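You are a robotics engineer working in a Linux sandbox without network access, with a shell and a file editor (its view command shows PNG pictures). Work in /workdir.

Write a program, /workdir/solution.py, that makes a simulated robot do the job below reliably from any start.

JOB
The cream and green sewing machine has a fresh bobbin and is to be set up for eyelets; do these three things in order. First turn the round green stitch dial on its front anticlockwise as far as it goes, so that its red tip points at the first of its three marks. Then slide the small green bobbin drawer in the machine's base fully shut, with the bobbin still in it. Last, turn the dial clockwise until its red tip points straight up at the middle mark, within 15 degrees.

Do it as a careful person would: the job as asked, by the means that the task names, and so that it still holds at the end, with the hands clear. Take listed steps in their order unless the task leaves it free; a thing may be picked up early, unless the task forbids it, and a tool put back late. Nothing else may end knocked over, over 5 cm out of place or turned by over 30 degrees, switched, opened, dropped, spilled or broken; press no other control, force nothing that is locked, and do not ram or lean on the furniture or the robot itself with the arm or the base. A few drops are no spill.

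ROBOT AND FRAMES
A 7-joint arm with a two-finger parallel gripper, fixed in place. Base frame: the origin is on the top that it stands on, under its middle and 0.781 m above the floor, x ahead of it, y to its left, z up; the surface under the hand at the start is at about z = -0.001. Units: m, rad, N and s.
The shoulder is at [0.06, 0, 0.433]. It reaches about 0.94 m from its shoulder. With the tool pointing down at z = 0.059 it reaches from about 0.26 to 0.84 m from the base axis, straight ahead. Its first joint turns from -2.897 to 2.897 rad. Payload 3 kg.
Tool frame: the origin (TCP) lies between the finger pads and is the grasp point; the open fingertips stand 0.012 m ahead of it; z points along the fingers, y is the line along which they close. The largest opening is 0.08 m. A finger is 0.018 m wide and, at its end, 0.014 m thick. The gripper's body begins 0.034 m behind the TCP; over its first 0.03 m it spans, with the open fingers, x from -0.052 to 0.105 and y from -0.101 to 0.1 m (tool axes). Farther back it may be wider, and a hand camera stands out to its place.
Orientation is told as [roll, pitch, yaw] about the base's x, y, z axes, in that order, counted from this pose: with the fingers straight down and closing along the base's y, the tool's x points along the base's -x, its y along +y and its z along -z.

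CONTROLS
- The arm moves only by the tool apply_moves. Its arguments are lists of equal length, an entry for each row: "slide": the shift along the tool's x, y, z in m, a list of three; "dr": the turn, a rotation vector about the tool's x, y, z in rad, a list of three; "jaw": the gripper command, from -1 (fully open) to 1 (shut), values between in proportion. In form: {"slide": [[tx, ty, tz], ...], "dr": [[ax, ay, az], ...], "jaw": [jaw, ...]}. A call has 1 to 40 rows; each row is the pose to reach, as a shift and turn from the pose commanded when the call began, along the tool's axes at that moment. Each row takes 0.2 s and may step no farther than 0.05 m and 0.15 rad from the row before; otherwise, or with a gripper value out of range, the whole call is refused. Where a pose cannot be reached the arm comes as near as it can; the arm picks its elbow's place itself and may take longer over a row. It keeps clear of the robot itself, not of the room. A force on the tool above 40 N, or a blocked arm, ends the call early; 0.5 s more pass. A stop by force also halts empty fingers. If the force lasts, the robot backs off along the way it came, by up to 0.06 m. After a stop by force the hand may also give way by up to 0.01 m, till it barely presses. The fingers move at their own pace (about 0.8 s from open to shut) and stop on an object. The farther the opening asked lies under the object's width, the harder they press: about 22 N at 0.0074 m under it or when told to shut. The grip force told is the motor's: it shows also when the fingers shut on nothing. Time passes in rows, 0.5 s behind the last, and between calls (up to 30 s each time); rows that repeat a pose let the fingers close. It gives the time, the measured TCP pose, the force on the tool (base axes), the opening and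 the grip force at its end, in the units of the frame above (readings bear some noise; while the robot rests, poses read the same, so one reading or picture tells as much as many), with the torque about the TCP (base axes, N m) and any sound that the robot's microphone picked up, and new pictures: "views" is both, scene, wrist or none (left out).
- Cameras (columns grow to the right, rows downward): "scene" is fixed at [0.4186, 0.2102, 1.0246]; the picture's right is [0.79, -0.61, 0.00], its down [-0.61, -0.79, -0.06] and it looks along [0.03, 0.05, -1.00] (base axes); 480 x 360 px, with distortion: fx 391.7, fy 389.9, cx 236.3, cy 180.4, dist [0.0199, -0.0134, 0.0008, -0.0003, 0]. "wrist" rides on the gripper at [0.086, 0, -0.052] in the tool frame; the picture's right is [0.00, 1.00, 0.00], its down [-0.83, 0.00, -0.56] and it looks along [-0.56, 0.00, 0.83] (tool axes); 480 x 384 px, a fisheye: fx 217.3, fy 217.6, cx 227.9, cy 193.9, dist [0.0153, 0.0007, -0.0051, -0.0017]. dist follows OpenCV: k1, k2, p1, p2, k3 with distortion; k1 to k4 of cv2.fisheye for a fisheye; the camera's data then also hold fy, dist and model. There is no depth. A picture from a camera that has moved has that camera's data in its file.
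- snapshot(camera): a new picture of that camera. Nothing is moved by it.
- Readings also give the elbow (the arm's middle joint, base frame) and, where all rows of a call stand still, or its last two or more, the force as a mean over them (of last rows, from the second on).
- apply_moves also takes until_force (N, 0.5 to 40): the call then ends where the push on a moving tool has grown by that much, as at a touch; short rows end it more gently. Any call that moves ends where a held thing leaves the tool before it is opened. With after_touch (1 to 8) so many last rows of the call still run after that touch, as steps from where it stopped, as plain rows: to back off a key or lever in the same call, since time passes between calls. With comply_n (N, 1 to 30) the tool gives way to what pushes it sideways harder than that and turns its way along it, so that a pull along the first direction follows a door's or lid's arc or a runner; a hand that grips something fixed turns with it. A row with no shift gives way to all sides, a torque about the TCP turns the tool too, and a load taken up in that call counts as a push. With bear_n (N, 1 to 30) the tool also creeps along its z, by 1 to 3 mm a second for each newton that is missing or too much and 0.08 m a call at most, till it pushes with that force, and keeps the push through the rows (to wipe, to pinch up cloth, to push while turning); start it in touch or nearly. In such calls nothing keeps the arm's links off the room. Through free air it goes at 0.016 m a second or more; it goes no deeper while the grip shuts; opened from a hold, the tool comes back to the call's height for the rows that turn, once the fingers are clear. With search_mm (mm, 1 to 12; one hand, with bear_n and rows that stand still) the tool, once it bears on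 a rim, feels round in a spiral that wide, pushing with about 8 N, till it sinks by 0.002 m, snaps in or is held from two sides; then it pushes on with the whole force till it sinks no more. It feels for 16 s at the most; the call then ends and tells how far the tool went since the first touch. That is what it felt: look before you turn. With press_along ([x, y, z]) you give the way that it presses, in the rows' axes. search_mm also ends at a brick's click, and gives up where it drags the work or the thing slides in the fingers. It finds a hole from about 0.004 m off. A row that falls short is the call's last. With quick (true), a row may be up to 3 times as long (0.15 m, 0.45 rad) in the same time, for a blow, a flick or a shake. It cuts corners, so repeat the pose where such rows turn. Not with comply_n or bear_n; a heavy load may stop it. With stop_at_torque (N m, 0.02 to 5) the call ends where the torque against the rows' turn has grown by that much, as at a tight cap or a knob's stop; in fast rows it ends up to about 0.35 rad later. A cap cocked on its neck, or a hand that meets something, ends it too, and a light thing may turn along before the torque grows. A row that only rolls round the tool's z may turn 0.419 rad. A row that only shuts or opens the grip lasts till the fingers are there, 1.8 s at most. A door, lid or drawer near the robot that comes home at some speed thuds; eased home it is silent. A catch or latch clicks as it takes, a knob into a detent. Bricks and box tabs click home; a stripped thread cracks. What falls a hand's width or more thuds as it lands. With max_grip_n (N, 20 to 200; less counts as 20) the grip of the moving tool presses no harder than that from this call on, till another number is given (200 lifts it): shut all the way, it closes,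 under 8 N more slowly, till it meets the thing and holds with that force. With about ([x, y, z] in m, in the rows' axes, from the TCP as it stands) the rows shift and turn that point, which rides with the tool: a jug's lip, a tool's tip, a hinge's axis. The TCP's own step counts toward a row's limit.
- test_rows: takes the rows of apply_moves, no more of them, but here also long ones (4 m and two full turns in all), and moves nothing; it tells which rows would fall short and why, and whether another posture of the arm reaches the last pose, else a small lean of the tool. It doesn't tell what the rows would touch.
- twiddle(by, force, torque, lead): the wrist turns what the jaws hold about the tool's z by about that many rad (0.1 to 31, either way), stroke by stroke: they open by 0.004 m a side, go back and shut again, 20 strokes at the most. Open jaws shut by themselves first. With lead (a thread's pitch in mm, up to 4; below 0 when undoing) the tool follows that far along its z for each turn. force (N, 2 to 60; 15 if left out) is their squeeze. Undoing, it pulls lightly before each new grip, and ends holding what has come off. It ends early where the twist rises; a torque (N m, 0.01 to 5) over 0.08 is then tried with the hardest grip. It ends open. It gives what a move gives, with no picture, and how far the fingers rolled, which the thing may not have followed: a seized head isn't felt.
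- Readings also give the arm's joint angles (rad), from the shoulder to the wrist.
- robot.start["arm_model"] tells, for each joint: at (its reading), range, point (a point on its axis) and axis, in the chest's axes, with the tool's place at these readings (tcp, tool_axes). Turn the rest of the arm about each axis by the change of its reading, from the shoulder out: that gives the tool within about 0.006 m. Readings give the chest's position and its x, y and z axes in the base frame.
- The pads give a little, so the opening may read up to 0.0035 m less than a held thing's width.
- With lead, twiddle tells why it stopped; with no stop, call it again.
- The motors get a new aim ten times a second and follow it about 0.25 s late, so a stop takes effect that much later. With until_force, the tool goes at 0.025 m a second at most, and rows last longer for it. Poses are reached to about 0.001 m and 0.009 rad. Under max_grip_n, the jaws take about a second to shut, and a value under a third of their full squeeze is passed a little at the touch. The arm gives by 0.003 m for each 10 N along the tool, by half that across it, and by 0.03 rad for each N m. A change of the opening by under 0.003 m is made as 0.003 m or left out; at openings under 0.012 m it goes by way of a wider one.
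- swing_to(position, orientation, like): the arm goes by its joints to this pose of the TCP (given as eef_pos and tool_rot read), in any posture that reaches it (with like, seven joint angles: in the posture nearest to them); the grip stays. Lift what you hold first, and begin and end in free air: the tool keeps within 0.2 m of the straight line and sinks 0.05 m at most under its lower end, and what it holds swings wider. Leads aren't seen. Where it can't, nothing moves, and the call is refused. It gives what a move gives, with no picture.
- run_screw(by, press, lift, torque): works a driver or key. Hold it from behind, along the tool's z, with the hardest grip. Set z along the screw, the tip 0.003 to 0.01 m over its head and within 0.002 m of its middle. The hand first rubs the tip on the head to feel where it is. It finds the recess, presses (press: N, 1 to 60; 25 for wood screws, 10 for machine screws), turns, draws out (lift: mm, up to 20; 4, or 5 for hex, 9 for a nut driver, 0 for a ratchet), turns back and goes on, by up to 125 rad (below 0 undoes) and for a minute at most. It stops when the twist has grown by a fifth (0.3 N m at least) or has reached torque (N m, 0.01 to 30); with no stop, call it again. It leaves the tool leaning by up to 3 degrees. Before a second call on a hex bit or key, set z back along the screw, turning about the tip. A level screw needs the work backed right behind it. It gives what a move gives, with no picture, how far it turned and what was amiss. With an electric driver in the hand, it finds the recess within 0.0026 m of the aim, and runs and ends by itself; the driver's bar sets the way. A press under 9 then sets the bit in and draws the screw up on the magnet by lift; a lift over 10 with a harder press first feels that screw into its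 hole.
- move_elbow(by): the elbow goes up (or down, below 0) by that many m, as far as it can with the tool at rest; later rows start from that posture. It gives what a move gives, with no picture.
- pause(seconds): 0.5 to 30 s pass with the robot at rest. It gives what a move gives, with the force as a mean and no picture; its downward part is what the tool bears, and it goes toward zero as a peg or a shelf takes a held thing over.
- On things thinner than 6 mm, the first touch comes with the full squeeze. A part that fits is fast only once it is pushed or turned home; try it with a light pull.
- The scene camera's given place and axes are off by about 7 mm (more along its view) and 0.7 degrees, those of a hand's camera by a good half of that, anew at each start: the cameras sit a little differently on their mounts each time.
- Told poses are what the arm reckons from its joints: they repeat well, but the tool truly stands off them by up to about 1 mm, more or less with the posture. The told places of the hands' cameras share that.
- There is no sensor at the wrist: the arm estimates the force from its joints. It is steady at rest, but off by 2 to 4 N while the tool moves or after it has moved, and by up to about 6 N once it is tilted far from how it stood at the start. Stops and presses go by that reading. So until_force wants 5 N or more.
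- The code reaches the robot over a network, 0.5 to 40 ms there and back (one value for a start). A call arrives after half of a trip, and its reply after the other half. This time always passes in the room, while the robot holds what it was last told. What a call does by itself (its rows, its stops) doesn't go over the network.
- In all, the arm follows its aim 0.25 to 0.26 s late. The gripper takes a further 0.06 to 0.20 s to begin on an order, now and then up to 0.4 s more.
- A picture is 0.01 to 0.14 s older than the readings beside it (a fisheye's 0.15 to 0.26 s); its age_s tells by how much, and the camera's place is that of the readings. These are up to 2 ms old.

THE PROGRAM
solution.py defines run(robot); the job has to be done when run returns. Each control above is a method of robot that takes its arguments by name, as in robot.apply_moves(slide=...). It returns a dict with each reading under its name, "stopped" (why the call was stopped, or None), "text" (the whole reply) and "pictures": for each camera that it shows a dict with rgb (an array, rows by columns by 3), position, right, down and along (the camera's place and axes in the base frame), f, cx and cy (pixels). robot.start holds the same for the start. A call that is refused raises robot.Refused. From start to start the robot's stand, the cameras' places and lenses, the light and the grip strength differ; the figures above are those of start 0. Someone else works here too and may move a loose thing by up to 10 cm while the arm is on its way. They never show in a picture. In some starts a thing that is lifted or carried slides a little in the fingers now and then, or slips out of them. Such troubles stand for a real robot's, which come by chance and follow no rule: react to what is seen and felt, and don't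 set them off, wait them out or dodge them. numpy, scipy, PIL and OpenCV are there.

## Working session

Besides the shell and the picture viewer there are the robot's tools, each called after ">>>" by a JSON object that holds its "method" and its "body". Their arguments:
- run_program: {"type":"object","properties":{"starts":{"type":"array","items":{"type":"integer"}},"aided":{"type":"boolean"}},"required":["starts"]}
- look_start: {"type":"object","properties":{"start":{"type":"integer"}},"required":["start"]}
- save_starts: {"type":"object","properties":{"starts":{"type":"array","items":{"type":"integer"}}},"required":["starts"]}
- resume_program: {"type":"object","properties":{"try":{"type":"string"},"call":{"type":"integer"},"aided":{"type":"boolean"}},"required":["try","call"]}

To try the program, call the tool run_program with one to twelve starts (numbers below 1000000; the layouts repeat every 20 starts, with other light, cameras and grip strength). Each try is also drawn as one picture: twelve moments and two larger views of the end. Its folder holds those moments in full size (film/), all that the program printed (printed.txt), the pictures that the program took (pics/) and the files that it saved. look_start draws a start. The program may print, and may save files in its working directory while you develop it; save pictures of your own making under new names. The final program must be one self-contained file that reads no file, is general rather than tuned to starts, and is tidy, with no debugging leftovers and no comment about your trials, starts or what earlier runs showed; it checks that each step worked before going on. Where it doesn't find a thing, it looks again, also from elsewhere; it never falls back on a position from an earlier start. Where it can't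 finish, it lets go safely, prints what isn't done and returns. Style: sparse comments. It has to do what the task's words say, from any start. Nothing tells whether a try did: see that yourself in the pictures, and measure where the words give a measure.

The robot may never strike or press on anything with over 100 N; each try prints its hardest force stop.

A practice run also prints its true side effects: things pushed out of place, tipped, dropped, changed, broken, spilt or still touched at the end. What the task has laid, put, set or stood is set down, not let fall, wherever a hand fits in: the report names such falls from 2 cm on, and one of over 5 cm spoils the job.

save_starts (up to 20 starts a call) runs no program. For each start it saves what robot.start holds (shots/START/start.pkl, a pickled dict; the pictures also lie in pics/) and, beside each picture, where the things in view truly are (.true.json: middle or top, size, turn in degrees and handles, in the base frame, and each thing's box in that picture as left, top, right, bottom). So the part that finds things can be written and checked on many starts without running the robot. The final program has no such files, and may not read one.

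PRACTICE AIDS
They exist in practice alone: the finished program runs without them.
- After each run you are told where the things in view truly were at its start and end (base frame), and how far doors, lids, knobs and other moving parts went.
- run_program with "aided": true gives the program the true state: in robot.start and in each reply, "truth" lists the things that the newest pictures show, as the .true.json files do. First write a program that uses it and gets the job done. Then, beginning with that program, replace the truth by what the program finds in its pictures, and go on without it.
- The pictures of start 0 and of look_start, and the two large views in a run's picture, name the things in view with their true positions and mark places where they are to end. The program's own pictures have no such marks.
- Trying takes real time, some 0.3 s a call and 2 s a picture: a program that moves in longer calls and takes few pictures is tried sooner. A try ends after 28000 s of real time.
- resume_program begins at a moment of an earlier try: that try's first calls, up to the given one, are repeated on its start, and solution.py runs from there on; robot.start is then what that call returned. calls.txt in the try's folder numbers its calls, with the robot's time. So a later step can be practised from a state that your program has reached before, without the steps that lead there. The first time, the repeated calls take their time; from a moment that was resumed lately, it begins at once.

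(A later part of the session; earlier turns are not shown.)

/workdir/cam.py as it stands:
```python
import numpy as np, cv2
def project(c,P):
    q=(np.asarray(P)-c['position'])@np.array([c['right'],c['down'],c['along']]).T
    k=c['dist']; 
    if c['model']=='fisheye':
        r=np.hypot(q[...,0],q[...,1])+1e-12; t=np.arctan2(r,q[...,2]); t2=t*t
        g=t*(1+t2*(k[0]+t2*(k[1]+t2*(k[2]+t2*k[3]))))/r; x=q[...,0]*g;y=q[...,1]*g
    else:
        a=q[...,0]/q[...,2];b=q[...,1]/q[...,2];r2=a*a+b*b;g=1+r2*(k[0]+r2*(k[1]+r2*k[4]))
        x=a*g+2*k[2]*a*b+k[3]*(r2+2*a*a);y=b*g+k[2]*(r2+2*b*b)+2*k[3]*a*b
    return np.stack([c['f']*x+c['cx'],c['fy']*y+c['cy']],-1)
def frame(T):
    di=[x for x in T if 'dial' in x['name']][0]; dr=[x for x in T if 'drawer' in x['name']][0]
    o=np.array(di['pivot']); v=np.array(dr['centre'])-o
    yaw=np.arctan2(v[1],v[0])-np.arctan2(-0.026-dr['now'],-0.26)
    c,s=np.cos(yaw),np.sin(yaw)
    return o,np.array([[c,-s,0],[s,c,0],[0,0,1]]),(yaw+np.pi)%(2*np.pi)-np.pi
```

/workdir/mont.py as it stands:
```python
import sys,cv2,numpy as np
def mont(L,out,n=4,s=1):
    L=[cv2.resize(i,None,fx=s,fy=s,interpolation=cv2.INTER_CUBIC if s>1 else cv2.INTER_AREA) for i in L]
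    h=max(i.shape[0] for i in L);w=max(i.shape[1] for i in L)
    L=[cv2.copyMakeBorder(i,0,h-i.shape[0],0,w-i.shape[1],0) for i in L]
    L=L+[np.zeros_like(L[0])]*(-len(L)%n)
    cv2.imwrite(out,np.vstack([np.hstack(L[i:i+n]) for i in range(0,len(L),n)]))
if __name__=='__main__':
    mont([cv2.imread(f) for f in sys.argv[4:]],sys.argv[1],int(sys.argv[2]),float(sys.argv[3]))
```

View /workdir/pics/m.png

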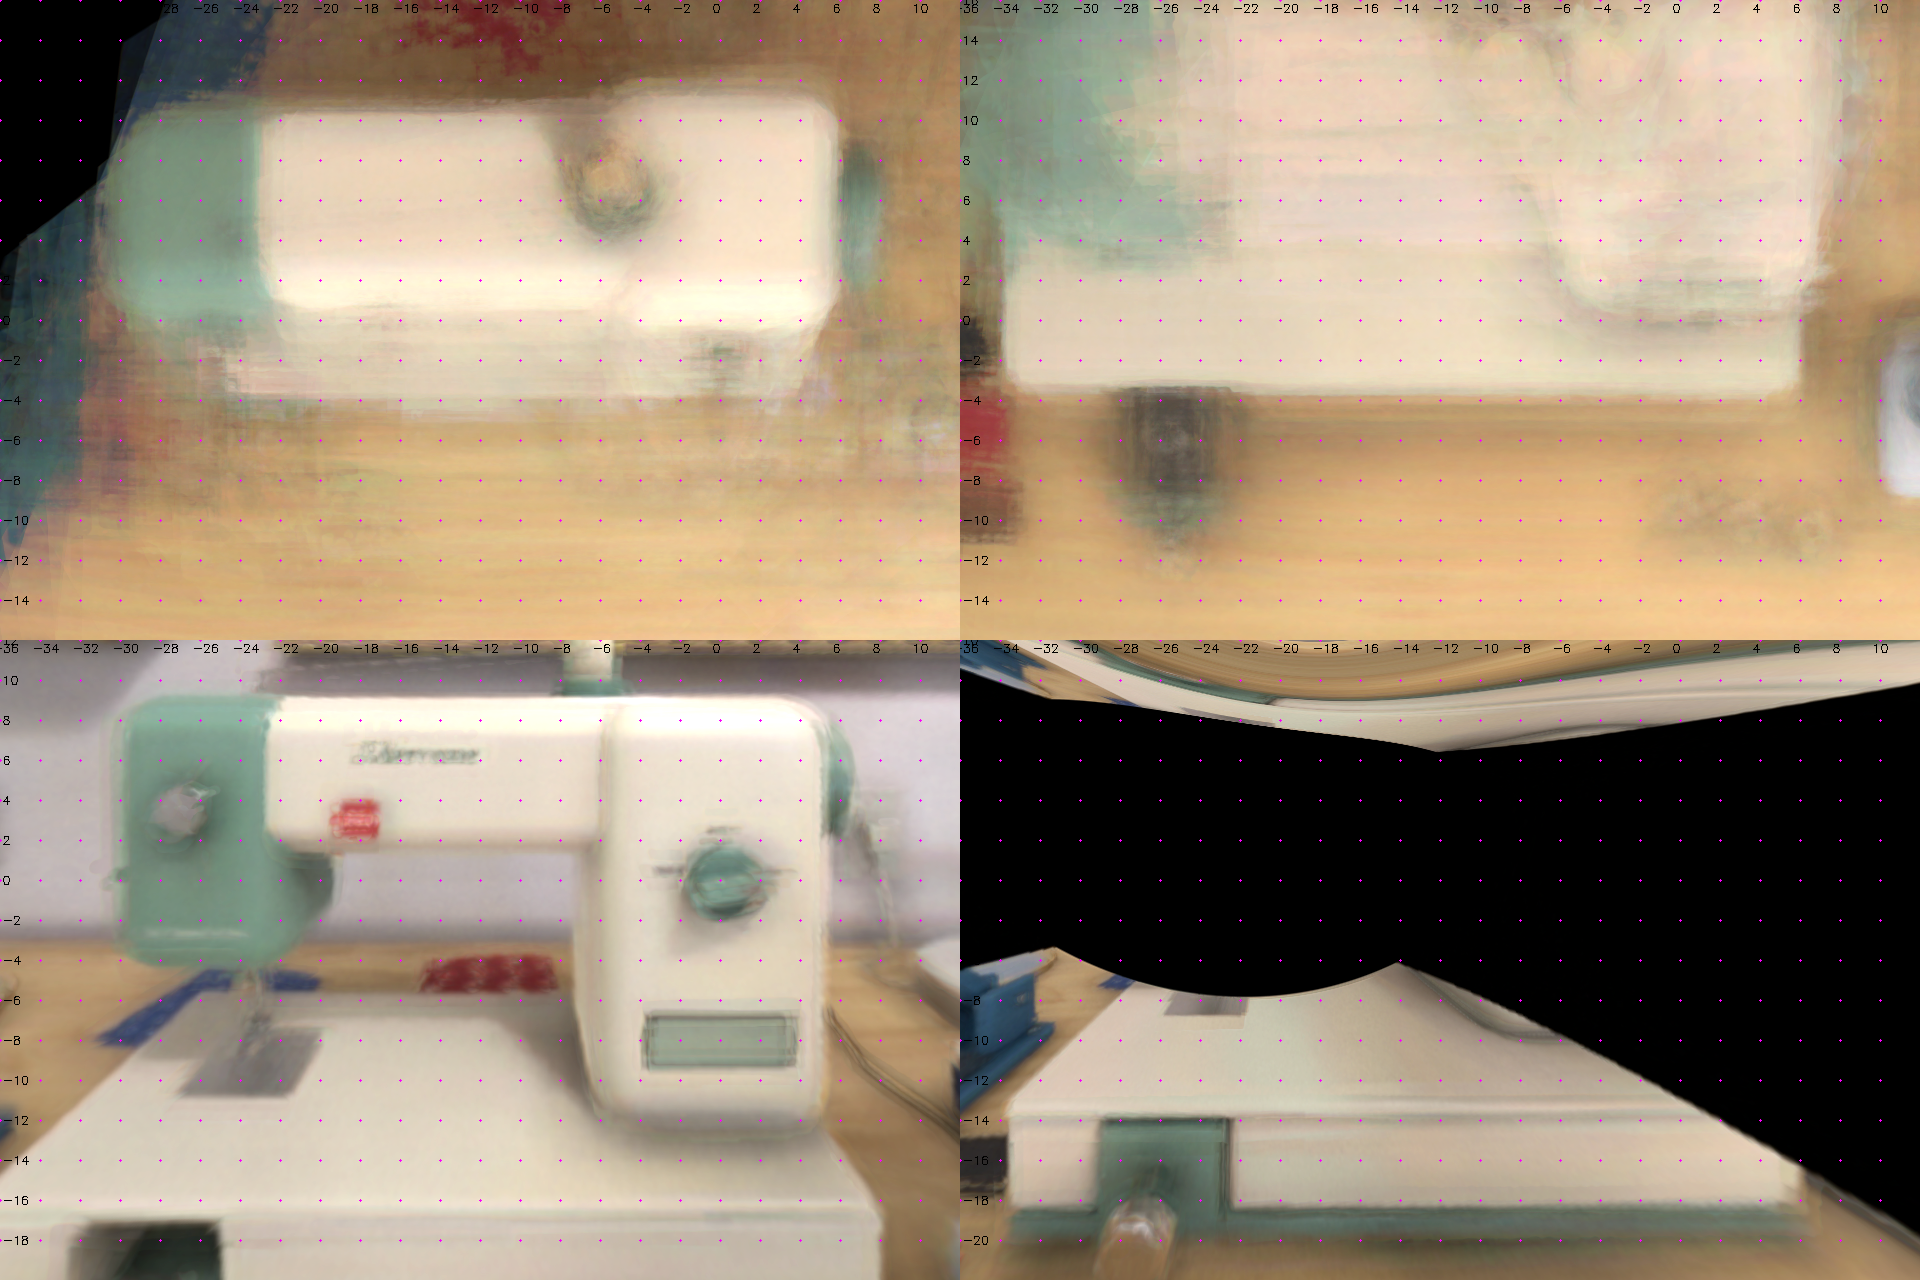

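```bash
cd /workdir; cat > vis.py <<'E'
import itertools

import cv2
import numpy as np
from scipy.optimize import least_squares
from scipy.spatial.transform import Rotation

# Machine frame: origin on the dial's axis, x to the right as seen from the front,
# y into the machine, z up. Dial angles are in degrees, clockwise from straight up.
DIAL_HEIGHT = 0.196

# Surface patches: colour, weight, x span, y span, z span.
TOP_PATCHES = [
    ("cream", 2, (-0.225, -0.09), (0.02, 0.10), (0.085, 0.085)),
    ("cream", 2, (-0.025, 0.05), (0.012, 0.105), (0.085, 0.085)),
    ("cream", 1, (-0.21, 0.05), (-0.028, -0.015), (-0.135, -0.135)),
    ("green", 3, (-0.295, -0.237), (0.022, 0.095), (0.085, 0.085)),
    ("green", 1, (0.066, 0.08), (0.04, 0.08), (0.07, 0.07)),
    ("other", 1, (-0.20, 0.05), (-0.075, -0.055), (-0.16, -0.16)),
    ("other", 1, (-0.22, 0.05), (0.135, 0.15), (0.07, 0.07)),
]
FRONT_PATCHES = [
    ("cream", 1, (-0.16, 0.04), (0.005, 0.005), (0.03, 0.075)),
    ("cream", 1, (-0.222, -0.2), (0.008, 0.008), (0.025, 0.075)),
    ("cream", 1, (-0.045, 0.045), (0.003, 0.003), (-0.06, -0.028)),
    ("cream", 1, (-0.32, 0.05), (-0.028, -0.01), (-0.135, -0.135)),
    ("green", 1, (-0.294, -0.232), (0.008, 0.008), (-0.035, 0.005)),
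    ("green", 1, (-0.29, -0.232), (0.012, 0.012), (0.058, 0.08)),
    ("green", 2, (-0.012, 0.012), (-0.008, -0.008), (-0.012, 0.012)),
    ("red", 1, (-0.188, -0.172), (0.006, 0.006), (0.022, 0.034)),
]
# Log ratios red/green and blue/green, relative to the cream paint.
GREEN = np.array([-0.33, 0.03])


def turn_about(axis, degrees):
    return Rotation.from_euler(axis, degrees, degrees=True).as_matrix()


def to_base(pose, points):
    """Machine points in the base frame. A pose is x, y, z, yaw, scale; poses may be stacked."""
    pose, points = np.asarray(pose), np.asarray(points, float)
    x, y, z = np.moveaxis(points * pose[..., 4:], -1, 0)
    c, s = np.cos(pose[..., 3]), np.sin(pose[..., 3])
    return pose[..., :3] + np.stack([c * x - s * y, s * x + c * y, z], -1)


def project(picture, points, mount=np.zeros(6)):
    """Pixels of base-frame points; mount is the camera's shift and turn from its told place."""
    axes = np.array([picture["right"], picture["down"], picture["along"]]).T
    local = ((points - picture["position"]) @ axes - mount[:3]) @ Rotation.from_rotvec(mount[3:]).as_matrix()
    x, y, z = np.moveaxis(local, -1, 0)
    k = picture.get("dist", np.zeros(5))
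    if picture.get("model") == "fisheye":
        r = np.hypot(x, y) + 1e-12
        t = np.minimum(np.arctan2(r, z), 1.5)
        gain = t * np.polyval([k[3], k[2], k[1], k[0], 1], t * t) / r
        u, v = x * gain, y * gain
    else:
        x, y = x / np.maximum(z, 1e-3), y / np.maximum(z, 1e-3)
        x, y = np.clip(x, -1.2, 1.2), np.clip(y, -1.2, 1.2)
        r2 = x * x + y * y
        gain = np.polyval([k[4], k[1], k[0], 1], r2)
        u = x * gain + 2 * k[2] * x * y + k[3] * (r2 + 2 * x * x)
        v = y * gain + 2 * k[3] * x * y + k[2] * (r2 + 2 * y * y)
    return np.stack([picture["f"] * u + picture["cx"], picture.get("fy", picture["f"]) * v + picture["cy"]], -1)


def log_colour(rgb, blur):
    return np.log(cv2.GaussianBlur(np.asarray(rgb, np.float32), (0, 0), blur) + 6)


class ColourMatch:
    """Scores poses by how well a picture shows the patches' colours, from 0 to 1."""

    def __init__(self, picture, patches, mount=np.zeros(6)):
        self.picture, self.mount = picture, mount
        colour = log_colour(picture["rgb"], 1.0)
        self.chroma = colour[..., [0, 2]] - colour[..., [1]]
        points, kinds, weights = [], [], []
        for kind, weight, *spans in patches:
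            grid = list(itertools.product(*[np.unique(np.linspace(*span, 5)) for span in spans]))
            points += grid
            kinds += [kind] * len(grid)
            weights += [weight / len(grid)] * len(grid)
        self.points, self.kinds = np.array(points), np.array(kinds)
        self.weights = np.array(weights) / sum(weights)

    def score(self, poses):
        if len(poses) > 2000:
            return np.concatenate([self.score(poses[i:i + 2000]) for i in range(0, len(poses), 2000)])
        pixels = np.rint(project(self.picture, to_base(poses[:, None], self.points), self.mount)).astype(int)
        inside = np.clip(pixels, 0, np.array(self.chroma.shape[1::-1]) - 1)
        seen = (inside == pixels).all(-1)
        chroma = self.chroma[inside[..., 1], inside[..., 0]]
        paint = np.median(chroma[:, self.kinds == "cream"], axis=1, keepdims=True)
        chroma = chroma - np.clip(paint, [-0.15, -0.4], [0.25, 0.12])
        cream = np.exp(-(chroma ** 2).sum(-1) / 0.13 ** 2)
        green = np.exp(-((chroma - GREEN) ** 2).sum(-1) / 0.19 ** 2)
        fits = {"cream": cream, "green": green, "other": 1 - np.maximum(cream, green),
                "red": np.clip(chroma[..., 0] / 0.4, 0, 1)}
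        fit = sum(value * (self.kinds == kind) for kind, value in fits.items())
        return np.where(seen, fit, 0.35) @ self.weights

    def search(self, centre, reach, swing, step, keep=8):
        """Best pose within reach (m) and swing (rad) of centre, and its score."""
        def around(pose, shifts, turns):
            return pose + np.array(list(itertools.product(shifts, shifts, [0], turns, [0])))

        def polish(pose):
            for size in step * np.array([0.5, 0.35, 0.2, 0.1]):
                poses = around(pose, size * np.arange(-2, 3), 6 * size * np.arange(-2, 3))
                scores = self.score(poses)
                pose = poses[scores.argmax()]
            return pose, scores.max()

        poses = around(centre, np.arange(-reach, reach + step / 2, step), np.arange(-swing, swing + step, 6 * step))
        best = poses[np.argsort(-self.score(poses))[:keep]]
        return max(map(polish, best), key=lambda found: found[1])
E
cat > t1.py <<'E'
import pickle,json,sys,time,glob
from cam import frame
from vis import *
np.set_printoptions(precision=3,suppress=True,linewidth=200)
for s in sorted(int(x[6:]) for x in glob.glob('shots/*')):
    if s<int(sys.argv[1]): continue
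    o,M,yaw=frame(json.load(open(f'shots/{s}/pics/000_scene.true.json'))['things'])
    c=pickle.load(open(f'shots/{s}/start.pkl','rb'))['pictures']['scene']
    m=ColourMatch(c,TOP_PATCHES); t=time.time()
    p,sc=m.search(np.array([0.2,0,DIAL_HEIGHT,0,1]),0.81,np.pi,0.03); t=time.time()-t
    tp=np.r_[o,yaw,1]
    uv=np.clip(np.rint(project(c,to_base(tp,m.points))).astype(int),0,[479,359]); ch=m.chroma[uv[:,1],uv[:,0]].reshape(-1,25,2); md=np.median(ch,1)
    print(s,M.T@(p[:3]-o),round(np.degrees((p[3]-yaw+np.pi)%(2*np.pi)-np.pi),1),round(sc,2),round(t,1),'cream',md[0],'bed',md[2]-md[0],'green',md[3]-md[0],'wood',md[5]-md[0])
E
python t1.py 0
```

```text
0 [-0.009 -0.004 -0.003] -1.7 0.85 3.1 cream [ 0.069 -0.162] bed [-0.011  0.006] green [-0.227 -0.004] wood [ 0.13 -0.16]
1 [ 0.006 -0.006 -0.001] -0.1 0.79 3.2 cream [ 0.053 -0.049] bed [-0.009  0.006] green [-0.209 -0.03 ] wood [ 0.077 -0.207]
2 [ 0.004 -0.    -0.001] -0.0 0.83 3.3 cream [ 0.03  -0.116] bed [-0.002  0.005] green [-0.221 -0.019] wood [ 0.12  -0.205]
3 [-0.     0.001  0.001] 1.4 0.85 3.2 cream [ 0.056 -0.185] bed [-0.008  0.001] green [-0.226 -0.02 ] wood [ 0.125 -0.226]
4 [-0.001 -0.01   0.002] 0.8 0.73 3.1 cream [ 0.028 -0.091] bed [-0.008  0.008] green [-0.189  0.02 ] wood [ 0.102 -0.196]
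5 [-0.001 -0.011 -0.001] 0.5 0.78 3.2 cream [ 0.019 -0.143] bed [-0.006 -0.014] green [-0.237 -0.01 ] wood [ 0.135 -0.181]
6 [ 0.006  0.003 -0.001] 1.0 0.74 3.1 cream [ 0.162 -0.202] bed [-0.004  0.006] green [-0.229 -0.003] wood [ 0.102 -0.141]
7 [-0.001 -0.011  0.001] 1.7 0.88 3.1 cream [-0.005 -0.072] bed [-0.011  0.006] green [-0.25  -0.013] wood [ 0.104 -0.252]
8 [ 0.009 -0.014  0.005] 0.5 0.82 3.1 cream [ 0.126 -0.076] bed [-0.017  0.008] green [-0.267 -0.034] wood [ 0.119 -0.247]
9 [-0.012  0.004 -0.003] -0.5 0.79 3.1 cream [ 0.108 -0.119] bed [ 0.067 -0.12 ] green [-0.218  0.005] wood [ 0.121 -0.245]
10 [-0.001 -0.016  0.005] -1.3 0.87 3.1 cream [ 0.008 -0.091] bed [-0.013  0.001] green [-0.252 -0.026] wood [ 0.135 -0.141]
11 [ 0.005 -0.033 -0.002] -1.0 0.87 3.2 cream [ 0.048 -0.174] bed [-0.011  0.008] green [-0.257 -0.038] wood [ 0.103 -0.212]
12 [-0.004  0.     0.004] -0.2 0.88 3.2 cream [ 0.063 -0.152] bed [-0.012 -0.004] green [-0.232  0.012] wood [ 0.127 -0.24 ]
13 [-0.008 -0.022  0.   ] -0.2 0.82 3.1 cream [ 0.119 -0.142] bed [-0.013  0.003] green [-0.232 -0.021] wood [ 0.098 -0.236]
14 [-0.009 -0.013  0.001] -1.2 0.81 3.1 cream [ 0.075 -0.158] bed [-0.007  0.005] green [-0.272 -0.023] wood [ 0.158 -0.205]
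15 [ 0.005 -0.     0.005] 0.7 0.85 3.4 cream [ 0.032 -0.141] bed [-0.015  0.006] green [-0.257 -0.005] wood [ 0.152 -0.169]
16 [ 0.004 -0.022 -0.003] -1.4 0.88 3.4 cream [ 0.154 -0.114] bed [-0.008  0.008] green [-0.247 -0.015] wood [ 0.101 -0.224]
17 [-0.002 -0.002  0.001] 2.1 0.71 3.4 cream [ 0.095 -0.087] bed [-0.004  0.007] green [-0.048 -0.004] wood [ 0.146 -0.157]
18 [ 0.004 -0.016  0.001] -1.5 0.84 3.3 cream [ 0.123 -0.115] bed [-0.009  0.004] green [-0.233 -0.026] wood [ 0.115 -0.176]
19 [ 0.015  0.003 -0.004] 1.8 0.82 3.3 cream [ 0.09  -0.075] bed [-0.007  0.007] green [-0.241 -0.015] wood [ 0.111 -0.224]
20 [-0.013 -0.004 -0.003] -0.7 0.86 3.3 cream [ 0.142 -0.12 ] bed [-0.01   0.009] green [-0.241 -0.024] wood [ 0.072 -0.23 ]
21 [-0.009 -0.004 -0.001] -0.6 0.83 3.2 cream [ 0.145 -0.175] bed [-0.016  0.006] green [-0.23  -0.011] wood [ 0.113 -0.203]
22 [ 0.012 -0.01  -0.001] 2.1 0.83 3.4 cream [ 0.083 -0.043] bed [-0.009  0.004] green [-0.224 -0.008] wood [ 0.131 -0.142]
23 [ 0.022 -0.001  0.001] 1.9 0.83 3.4 cream [ 0.091 -0.188] bed [-0.009  0.006] green [-0.221 -0.007] wood [ 0.1   -0.197]
24 [-0.002 -0.003  0.002] 1.8 0.83 3.3 cream [ 0.135 -0.098] bed [0.001 0.005] green [-0.227 -0.01 ] wood [ 0.126 -0.237]
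25 [-0.006 -0.008 -0.001] -0.0 0.84 3.4 cream [ 0.04  -0.189] bed [-0.014  0.012] green [-0.224  0.008] wood [ 0.112 -0.228]
26 [ 0.007 -0.009 -0.001] 1.0 0.82 3.5 cream [ 0.041 -0.199] bed [-0.006 -0.015] green [-0.206  0.003] wood [ 0.113 -0.205]
27 [ 0.003 -0.003  0.001] 0.7 0.79 3.5 cream [-0.012 -0.151] bed [0.008 0.015] green [-0.21  -0.015] wood [ 0.128 -0.143]
28 [-0.007 -0.     0.005] -0.0 0.79 3.5 cream [ 0.151 -0.136] bed [-0.    -0.018] green [-0.224 -0.034] wood [ 0.098 -0.209]
29 [-0.006 -0.015 -0.003] -0.5 0.89 3.3 cream [ 0.097 -0.132] bed [-0.013  0.003] green [-0.245 -0.02 ] wood [ 0.115 -0.246]
30 [0.008 0.006 0.005] 1.8 0.85 3.4 cream [ 0.1   -0.066] bed [-0.017  0.01 ] green [-0.236 -0.004] wood [ 0.12  -0.193]
31 [-0.002  0.001 -0.002] 1.0 0.84 3.5 cream [ 0.185 -0.102] bed [-0.009 -0.005] green [-0.234 -0.04 ] wood [ 0.112 -0.195]
32 [ 0.002 -0.022  0.004] -1.2 0.83 3.2 cream [ 0.011 -0.136] bed [-0.03   0.026] green [-0.253 -0.017] wood [ 0.088 -0.182]
33 [-0.015 -0.023  0.   ] -1.3 0.77 3.3 cream [ 0.17  -0.099] bed [-0.008  0.005] green [-0.209 -0.019] wood [ 0.107 -0.173]
34 [-0.004  0.007  0.001] 2.0 0.82 3.4 cream [ 0.189 -0.13 ] bed [-0.032  0.009] green [-0.239  0.005] wood [ 0.082 -0.258]
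35 [-0.002 -0.015  0.005] -1.9 0.83 3.3 cream [-0.006 -0.172] bed [-0.007  0.006] green [-0.216 -0.022] wood [ 0.119 -0.173]
36 [ 0.004 -0.001 -0.003] 1.2 0.81 3.5 cream [ 0.152 -0.135] bed [-0.014  0.002] green [-0.207 -0.034] wood [ 0.097 -0.211]
37 [-0.006 -0.02   0.001] -2.2 0.85 3.4 cream [-0.008 -0.201] bed [-0.009  0.006] green [-0.232  0.02 ] wood [ 0.107 -0.194]
38 [ 0.005 -0.006  0.001] 0.6 0.91 3.4 cream [ 0.16  -0.106] bed [-0.002  0.006] green [-0.269 -0.001] wood [ 0.155 -0.26 ]
39 [ 0.007  0.001 -0.004] 1.3 0.77 3.4 cream [ 0.1   -0.047] bed [-0.008  0.004] green [-0.217  0.003] wood [ 0.106 -0.2  ]
```

```bash
cd /workdir; python - <<'E'
s=open('vis.py').read()
s=s.replace('[-0.33, 0.03]','[-0.25, -0.01]').replace('/ 0.13 ** 2','/ 0.11 ** 2').replace('/ 0.19 ** 2','/ 0.14 ** 2')
s=s.replace('(-0.075, -0.055), (-0.16, -0.16)','(-0.07, -0.05), (-0.2, -0.2)').replace('(0.135, 0.15), (0.07, 0.07)','(0.13, 0.15), (0.08, 0.08)')
s+='''

DISPLAY = np.array([0, 0.003, -0.081])
DISPLAY_HALF = np.array([0.038, 0, 0.0135])
START_KEY = np.array([-0.18, 0.005, 0.028])
BAR_FRONT = -0.021
TIP_RADIUS = 0.010
GRAIN = 0.0004


def plane(half_width, half_height):
    nx, nz = round(half_width / GRAIN), round(half_height / GRAIN)
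    x, z = np.meshgrid(GRAIN * np.arange(-nx, nx + 1), GRAIN * np.arange(-nz, nz + 1))
    return np.stack([x, 0 * x, z], -1)


def box(points, half_width, half_height):
    depth = np.minimum(half_width - abs(points[..., 0]), half_height - abs(points[..., 2]))
    return np.clip(0.5 + depth / 0.001, 0, 1).astype(np.float32)


def display_pattern(points):
    w, _, h = DISPLAY_HALF
    return 0.65 * box(points, w - 0.001, h - 0.001) - box(points, w + 0.001, h + 0.001)


def tip_place(angle):
    return turn_about("y", angle) @ [0, BAR_FRONT, TIP_RADIUS]


class Front:
    """Finds marks on the machine's front in a wrist picture, near where a pose expects them."""

    def __init__(self, picture, pose, mount):
        self.pixels = lambda points: project(picture, to_base(pose, points), mount)
        colour = log_colour(picture["rgb"], 0.7)
        self.light = np.exp(colour.mean(-1))
        self.red = colour[..., 0] - colour[..., 1]

    def flatten(self, channel, points):
        pixels = self.pixels(points).astype(np.float32)
        return cv2.remap(channel, pixels, None, cv2.INTER_CUBIC, borderMode=cv2.BORDER_REPLICATE)

    def match(self, channel, place, pattern, reach):
        """Where a pattern lies in its plane, and the correlation there."""
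        half = (np.array(pattern.shape[::-1]) - 1) / 2 * GRAIN
        scores = cv2.matchTemplate(self.flatten(channel, place + plane(*half + reach)), pattern, cv2.TM_CCOEFF_NORMED)
        scores = cv2.resize(scores, None, fx=5, fy=5, interpolation=cv2.INTER_CUBIC)
        _, score, _, peak = cv2.minMaxLoc(scores)
        x, z = (peak - (np.array(scores.shape[::-1]) - 1) / 2) * GRAIN / 5
        return place + [x, 0, z], score

    def tip(self):
        """The dial's angle, the red tip's place and the correlation."""
        tint = np.median(self.flatten(self.red, [0, 0, -0.045] + plane(0.03, 0.01)))
        red = np.clip(self.red - tint, -0.1, None) * (1)
        red = np.where(red > 0.1, red, 0.1 + 0.1 * (red - 0.1)).astype(np.float32)
        window = plane(0.011, 0.011)

        def attempt(angle):
            pattern = box(window @ turn_about("y", angle), 0.001, 0.007)
            return (angle, *self.match(red, tip_place(angle), pattern, 0.006))

        angle = 0
        for offsets in (range(-100, 101, 10), range(-7, 8)):
            angle, place, score = max((attempt(angle + offset) for offset in offsets), key=lambda found: found[2])
        return angle, place, score

    def marks(self, reach, with_tip):
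        found = []
        middle, score = self.match(self.light, DISPLAY, display_pattern(plane(0.043, 0.019)), reach)
        self.dbg=[score]
        if score > 0.5:
            for signs in itertools.product((-1, 1), (0,), (-1, 1)):
                corner = DISPLAY_HALF * signs
                pattern = display_pattern(corner + plane(0.008, 0.008))
                found.append((DISPLAY + corner, *self.match(self.light, middle + corner, pattern, 0.006)))
        found.append((START_KEY, *self.match(self.red, START_KEY, box(plane(0.017, 0.013), 0.011, 0.009), reach)))
        if with_tip:
            angle, place, score = self.tip()
            self.angle=angle
            found.append((tip_place(angle), place, score))
        self.dbg+=[f[2] for f in found]
        return [(point, self.pixels(place)) for point, place, score in found if score > 0.65]


POSE_DOUBT = np.array([0.03, 0.03, 0.02, 0.1, 0.03])
MOUNT_DOUBT = np.array([0.003, 0.003, 0.004, 0.006, 0.006, 0.006])


def adjust(pictures, pose, mount, with_tip=True):
    """Fits the machine's pose and the camera's mounting error to the marks in wrist pictures."""
    prior = np.r_[pose, np.zeros(6)]
    state = np.r_[pose, mount]
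    for reach, tip in ((0.024, False), (0.012, False), (0.012, with_tip)):
        fronts = [Front(picture, state[:5], state[5:]) for picture in pictures]
        seen = [(picture, *mark) for picture, f in zip(pictures, fronts) for mark in f.marks(reach, tip)]

        def misses(state):
            return np.ravel([project(picture, to_base(state[:5], point), state[5:]) - pixel
                             for picture, point, pixel in seen])

        doubt = np.r_[POSE_DOUBT, MOUNT_DOUBT]
        state = least_squares(lambda s: np.r_[misses(s) / 0.5, (s - prior) / doubt], state,
                              x_scale=doubt, loss="soft_l1", f_scale=2).x
    return state[:5], state[5:], misses(state), seen, fronts
'''
open('vis.py','w').write(s)
E
cat > t2.py <<'E'
import pickle,json,sys,time,glob
from cam import frame
from vis import *
np.set_printoptions(precision=2,suppress=True,linewidth=200)
out=[]
for f in sorted(glob.glob('runs/005*/log.pkl')):
    st,log=pickle.load(open(f,'rb')); o,M,yaw=frame(st['truth']); L={k:v['pictures']['wrist'] for k,v in log}
    err=lambda p:(1e3*M.T@(p[:3]-o),round(np.degrees((p[3]-yaw+np.pi)%(2*np.pi)-np.pi),2).item(),p[4].round(3).item())
    t=time.time()
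    p,sc=ColourMatch(L['far'],FRONT_PATCHES).search(np.r_[o[:2]+.05,DIAL_HEIGHT,yaw+.1,1],0.12,0.45,0.015)
    print(f,*err(p),sc,time.time()-t)
    p,m,r,_,fr=adjust([L['far']],p,np.zeros(6),False); print('  far',*err(p),r.std(),np.array(fr[0].dbg))
    p,m,r,seen,fr=adjust([L[k] for k in('far','up','left','right')],p,m); print('  all',*err(p),m*1e3,r.std(),abs(r).max(),time.time()-t)
    for x in fr: print('       ',np.array(x.dbg),x.angle)
    p,m,r,seen,fr=adjust([L[k] for k in('far','up','left','right','pre','up2')],p,m); out.append((o,yaw,p,m,seen))
pickle.dump(out,open('seen.pkl','wb'))
E
python t2.py
cat > t3.py <<'E'
import pickle
from vis import *
np.set_printoptions(precision=2,suppress=True,linewidth=200)
D=pickle.load(open('seen.pkl','rb'))
def pt(P,g):
    if P[2]<-.05: return P+g[:3]+np.sign(P-DISPLAY)*[g[3],0,g[4]]
    if P[0]<-.1: return P+g[5:8]
    return P*[1+g[8]/TIP_RADIUS,1,1+g[8]/TIP_RADIUS]+[0,g[9],0]
def res(x,only=False):
    r=[]
    for i,(o,yaw,p,m,seen) in enumerate(D):
        s=x[10+10*i:20+10*i]; pose=np.r_[s[:4],1]
        for c,P,uv in seen: r+=list((project(c,to_base(pose,pt(P,x)),s[4:])-uv)/.3)
        if not only: r+=list((s[:3]-o)/.0006)+[((s[3]-yaw+np.pi)%(2*np.pi)-np.pi)/.002]+list(s[4:]/MOUNT_DOUBT)
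    return np.array(r)
x=np.r_[np.zeros(10),np.ravel([np.r_[p[:4],m] for o,y,p,m,_ in D])]
x=least_squares(res,x,x_scale=.001,loss='soft_l1',f_scale=2,max_nfev=15).x
print('disp',1e3*(DISPLAY+x[:3]),1e3*(DISPLAY_HALF[[0,2]]+x[3:5]),'key',1e3*(START_KEY+x[5:8]),'tip',1e3*(TIP_RADIUS+x[8]),1e3*(BAR_FRONT+x[9]),res(x,True).std()*.3)
for i,d in enumerate(D): s=x[10+10*i:20+10*i]; print(1e3*(s[:3]-d[0]),np.degrees(s[3]-d[1]).round(2),1e3*s[4:])
E
python t3.py
```

```text
runs/005_start1/log.pkl [ 2.77 11.55 -1.  ] 1.09 1.0 0.9323141881252052 0.24884748458862305
  far [5.1  3.13 2.46] 1.8 1.003 0.6076865423429475 [0.69 0.87 0.87 0.86 0.85 0.88]
  all [-0.33 -1.96 -0.56] -1.05 0.989 [ -3.1   -1.82  -2.42 -14.2   -0.37  -1.64] 1.4528873711079857 4.133375142118595 0.8232793807983398
        [0.76 0.86 0.86 0.85 0.85 0.85 0.63] 81
        [0.87 0.92 0.94 0.93 0.95 0.82 0.91] 80
        [0.82 0.97 0.97 0.96 0.95 0.5  0.93] 80
        [0.82 0.94 0.94 0.97 0.98 0.8  0.92] 79
runs/005_start15/log.pkl [ -7.97 -13.58   5.  ] -5.1 1.0 0.8486335009300983 0.21490788459777832
  far [ -3.9  -17.12  -4.23] -4.75 0.999 0.0027299198418688775 [0.45 0.86]
  all [ 1.64  4.92 -0.67] 0.05 1.034 [-0.88 -5.79 -7.15 -5.15  4.84  1.14] 0.4166302862770161 1.012743139966517 0.597907304763794
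        [0.5  0.82 0.69] 74
        [0.43 0.68 0.83] 79
        [0.39 0.5  0.82] 79
        [0.46 0.71 0.4 ] 87
runs/005_start18/log.pkl [1.01 6.29 1.  ] 1.09 1.0 0.9386473841477764 0.2354896068572998
  far [2.98 1.67 0.92] 1.28 1.001 0.6347517602489804 [0.67 0.88 0.88 0.85 0.86 0.87]
  all [ 0.81 -0.43 -0.2 ] -0.69 0.998 [ 0.04 -1.04 -1.05 -6.12  0.15 -6.78] 1.2436895892398712 2.9565618599627186 0.8037185668945312
        [0.7  0.88 0.88 0.85 0.86 0.85 0.48] 82
        [0.86 0.95 0.95 0.95 0.96 0.8  0.91] 80
        [0.84 0.97 0.98 0.97 0.96 0.5  0.92] 80
        [0.82 0.96 0.96 0.98 0.98 0.79 0.91] 80
runs/005_start20/log.pkl [-3.12 15.23 -3.  ] 3.67 1.0 0.9230173319407231 0.22489333152770996
  far [-0.65  3.86  0.86] 3.71 1.004 0.5540332223722498 [0.67 0.84 0.85 0.83 0.85 0.89]
  all [ 0.53 -0.03 -0.64] -1.14 1.003 [-1.68 -1.91 -2.55 -9.74 10.12 11.39] 1.6282473210980744 5.256521246315472 0.8288440704345703
        [0.7  0.84 0.84 0.83 0.85 0.86 0.66] 83
        [0.85 0.94 0.95 0.93 0.95 0.84 0.91] 79
        [0.82 0.97 0.97 0.96 0.95 0.48 0.92] 79
        [0.84 0.95 0.95 0.97 0.98 0.79 0.91] 79
runs/005_start29/log.pkl [-4.13 18.63 -3.  ] 2.12 1.0 0.9358062339121019 0.22918987274169922
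  far [-1.4   6.24  0.14] 1.57 1.004 0.6989216427742797 [0.65 0.84 0.84 0.83 0.84 0.89]
  all [-0.01  2.4  -0.73] -0.84 0.994 [ 2.47 -0.96 -1.73 -5.14  5.83 -6.8 ] 1.26701030050955 3.2199438222620387 0.8366580009460449
        [0.68 0.84 0.84 0.83 0.84 0.87 0.58] 83
        [0.85 0.93 0.93 0.94 0.93 0.81 0.9 ] 80
        [0.85 0.96 0.97 0.95 0.95 0.5  0.93] 79
        [0.8  0.95 0.95 0.97 0.98 0.8  0.92] 80
runs/005_start6/log.pkl [ 0.11 20.57 -1.  ] 4.7 1.0 0.8468365577279121 0.22348427772521973
  far [ 0.16 -2.24 10.43] 3.78 1.008 0.6637344761706422 [0.66 0.86 0.88 0.86 0.85 0.89]
  all [ -0.82 -11.27   0.75] -0.94 0.998 [ -3.12   2.06   2.12 -21.91  11.24   5.34] 1.8548501175334702 5.424438364555357 0.7959606647491455
        [0.69 0.85 0.87 0.86 0.85 0.87 0.57] 83
        [0.9  0.95 0.96 0.94 0.94 0.84 0.91] 79
        [0.78 0.97 0.97 0.96 0.96 0.48 0.91] 80
        [0.81 0.96 0.96 0.98 0.98 0.77 0.91] 80
disp [ -0.44  -1.04 -80.73] [36.64 12.4 ] key [-180.98    8.41   28.47] tip 9.921151538246177 -20.672172576807814 0.6775396003066371
[-0.01  0.03  0.01] -0.16 [ -3.39  -1.11  -2.93 -11.77  -0.86   4.42]
[ 0.19 -0.01 -0.71] 0.04 [-0.25 -4.96 -4.43 -3.64  3.95  6.4 ]
[-0.46 -0.48  0.12] 0.01 [-0.56 -0.04 -1.54 -5.93  1.54  1.39]
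[-0.41 -0.45  0.14] -0.2 [-1.59 -0.91 -2.38 -7.69  8.34 16.37]
[ 0.1  -0.06  0.03] 0.03 [ 2.16  1.63 -4.76 -4.83  5.78 -1.33]
[0.52 0.23 1.3 ] -0.35 [ -3.72  -1.27  10.31 -11.26  13.21  11.03]
```

```bash
cd /workdir; sed -i 's/^DISPLAY = .*/DISPLAY = np.array([0, 0.0, -0.0805])/; s/^DISPLAY_HALF = .*/DISPLAY_HALF = np.array([0.0366, 0, 0.0124])/; s/^START_KEY = .*/START_KEY = np.array([-0.18, 0.007, 0.028])/' vis.py; cat >> t3.py <<'E'
r=(res(x,True)*.3).reshape(-1,2); k=0
for d in D[:6:5]:
    pass
for i,d in enumerate(D):
    if i in (0,5): print(' '.join(f'{"K" if P[0]<-.1 else "D" if P[2]<-.05 else "T"}({a:.1f},{b:.1f})' for (c,P,uv),(a,b) in zip(d[4],r[k:])))
    k+=len(d[4])
E
python t2.py | grep -A6 start15; python t3.py; python - <<'E'
import pickle,glob
from mont import mont
L=[]
for s in (15,6):
    log=dict(pickle.load(open(f'runs/005_start{s}/log.pkl','rb'))[1])
    L+=[log[k]['pictures']['wrist']['rgb'][:,:,::-1] for k in ('far','up','left','dr0')]
mont(L,'pics/m.png',4)
E
```

```text
runs/005_start15/log.pkl [ -7.97 -13.58   5.  ] -5.1 1.0 0.8486335009300983 0.2182321548461914
  far [-3.43 -1.11 -3.95] 1.16 0.994 0.11755428134791915 [0.85 0.89 0.87 0.89 0.89 0.87]
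  all [-0.59  0.11 -0.51] -0.19 1.013 [ 0.31 -5.7  -5.36 -7.1   0.48  4.18] 0.7648635034770312 2.163196816681733 0.8246517181396484
        [0.85 0.89 0.87 0.89 0.9  0.87 0.74] 86
        [0.89 0.96 0.95 0.96 0.97 0.8  0.91] 80
        [0.97 0.98 0.98 0.98 0.97 0.5  0.9 ] 79
        [0.95 0.97 0.96 0.99 0.99 0.78 0.91] 80
disp [ -0.45  -0.87 -80.84] [36.66 12.4 ] key [-180.9     8.54   28.59] tip 9.807046973042178 -20.602426737747834 0.6834314219949943
[-0.02  0.13  0.09] -0.17 [ -3.28  -1.14  -2.85 -11.37  -1.88   5.5 ]
[ 0.24  0.09 -0.67] 0.02 [-0.24 -4.88 -4.44 -2.76  3.4   7.14]
[-0.4  -0.42  0.14] 0.01 [-0.46 -0.14 -1.65 -5.88  0.72  2.14]
[-0.41 -0.44  0.16] -0.13 [-1.52 -0.97 -2.47 -7.64  7.6  16.29]
[ 0.13 -0.07  0.17] 0.06 [ 2.21  1.42 -4.78 -5.03  5.2  -0.89]
[0.45 0.23 1.39] -0.28 [ -3.88  -1.56  10.36 -12.29  14.2   10.86]
D(0.3,1.2) D(0.3,1.1) D(0.6,0.8) D(0.6,0.8) K(0.6,1.1) D(0.0,0.4) D(-0.2,0.5) D(0.1,-0.0) D(0.0,0.1) K(-1.0,-0.1) T(-0.7,0.7) D(-0.5,-0.1) D(-0.4,-0.1) D(0.1,0.4) D(0.2,0.4) T(0.6,0.1) D(0.4,-0.3) D(0.5,0.0) D(0.1,-0.1) D(0.3,0.1) K(1.0,-0.5) T(0.8,-0.4) D(-0.8,-0.5) D(-0.5,-0.2) D(-1.2,0.2) D(-1.0,0.4) K(-0.4,-0.8) T(0.1,0.0) D(-0.2,-0.7) D(-0.5,-0.6) D(0.2,-1.1) D(-0.0,-1.2) K(-1.4,0.1) T(0.2,-1.2)
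D(0.8,2.8) D(0.9,2.3) D(1.3,2.7) D(1.4,2.5) K(1.6,0.7) D(0.3,0.2) D(0.2,0.4) D(0.1,-0.4) D(0.1,-0.0) K(-1.0,-0.5) T(-0.0,1.1) D(-0.8,-0.8) D(0.0,-0.8) D(-0.6,0.3) D(0.1,0.2) T(1.4,0.4) D(0.2,-0.8) D(0.3,-0.4) D(0.1,-0.3) D(0.2,-0.2) K(0.7,-1.2) T(0.6,0.1) D(-1.2,-1.0) D(-0.9,-0.6) D(-1.0,0.2) D(-0.9,0.3) T(-0.3,0.0) D(0.0,0.0) D(-0.3,0.3) D(-0.3,-0.7) D(-0.5,-0.6) K(-1.2,0.6) T(-0.2,-0.3)
```

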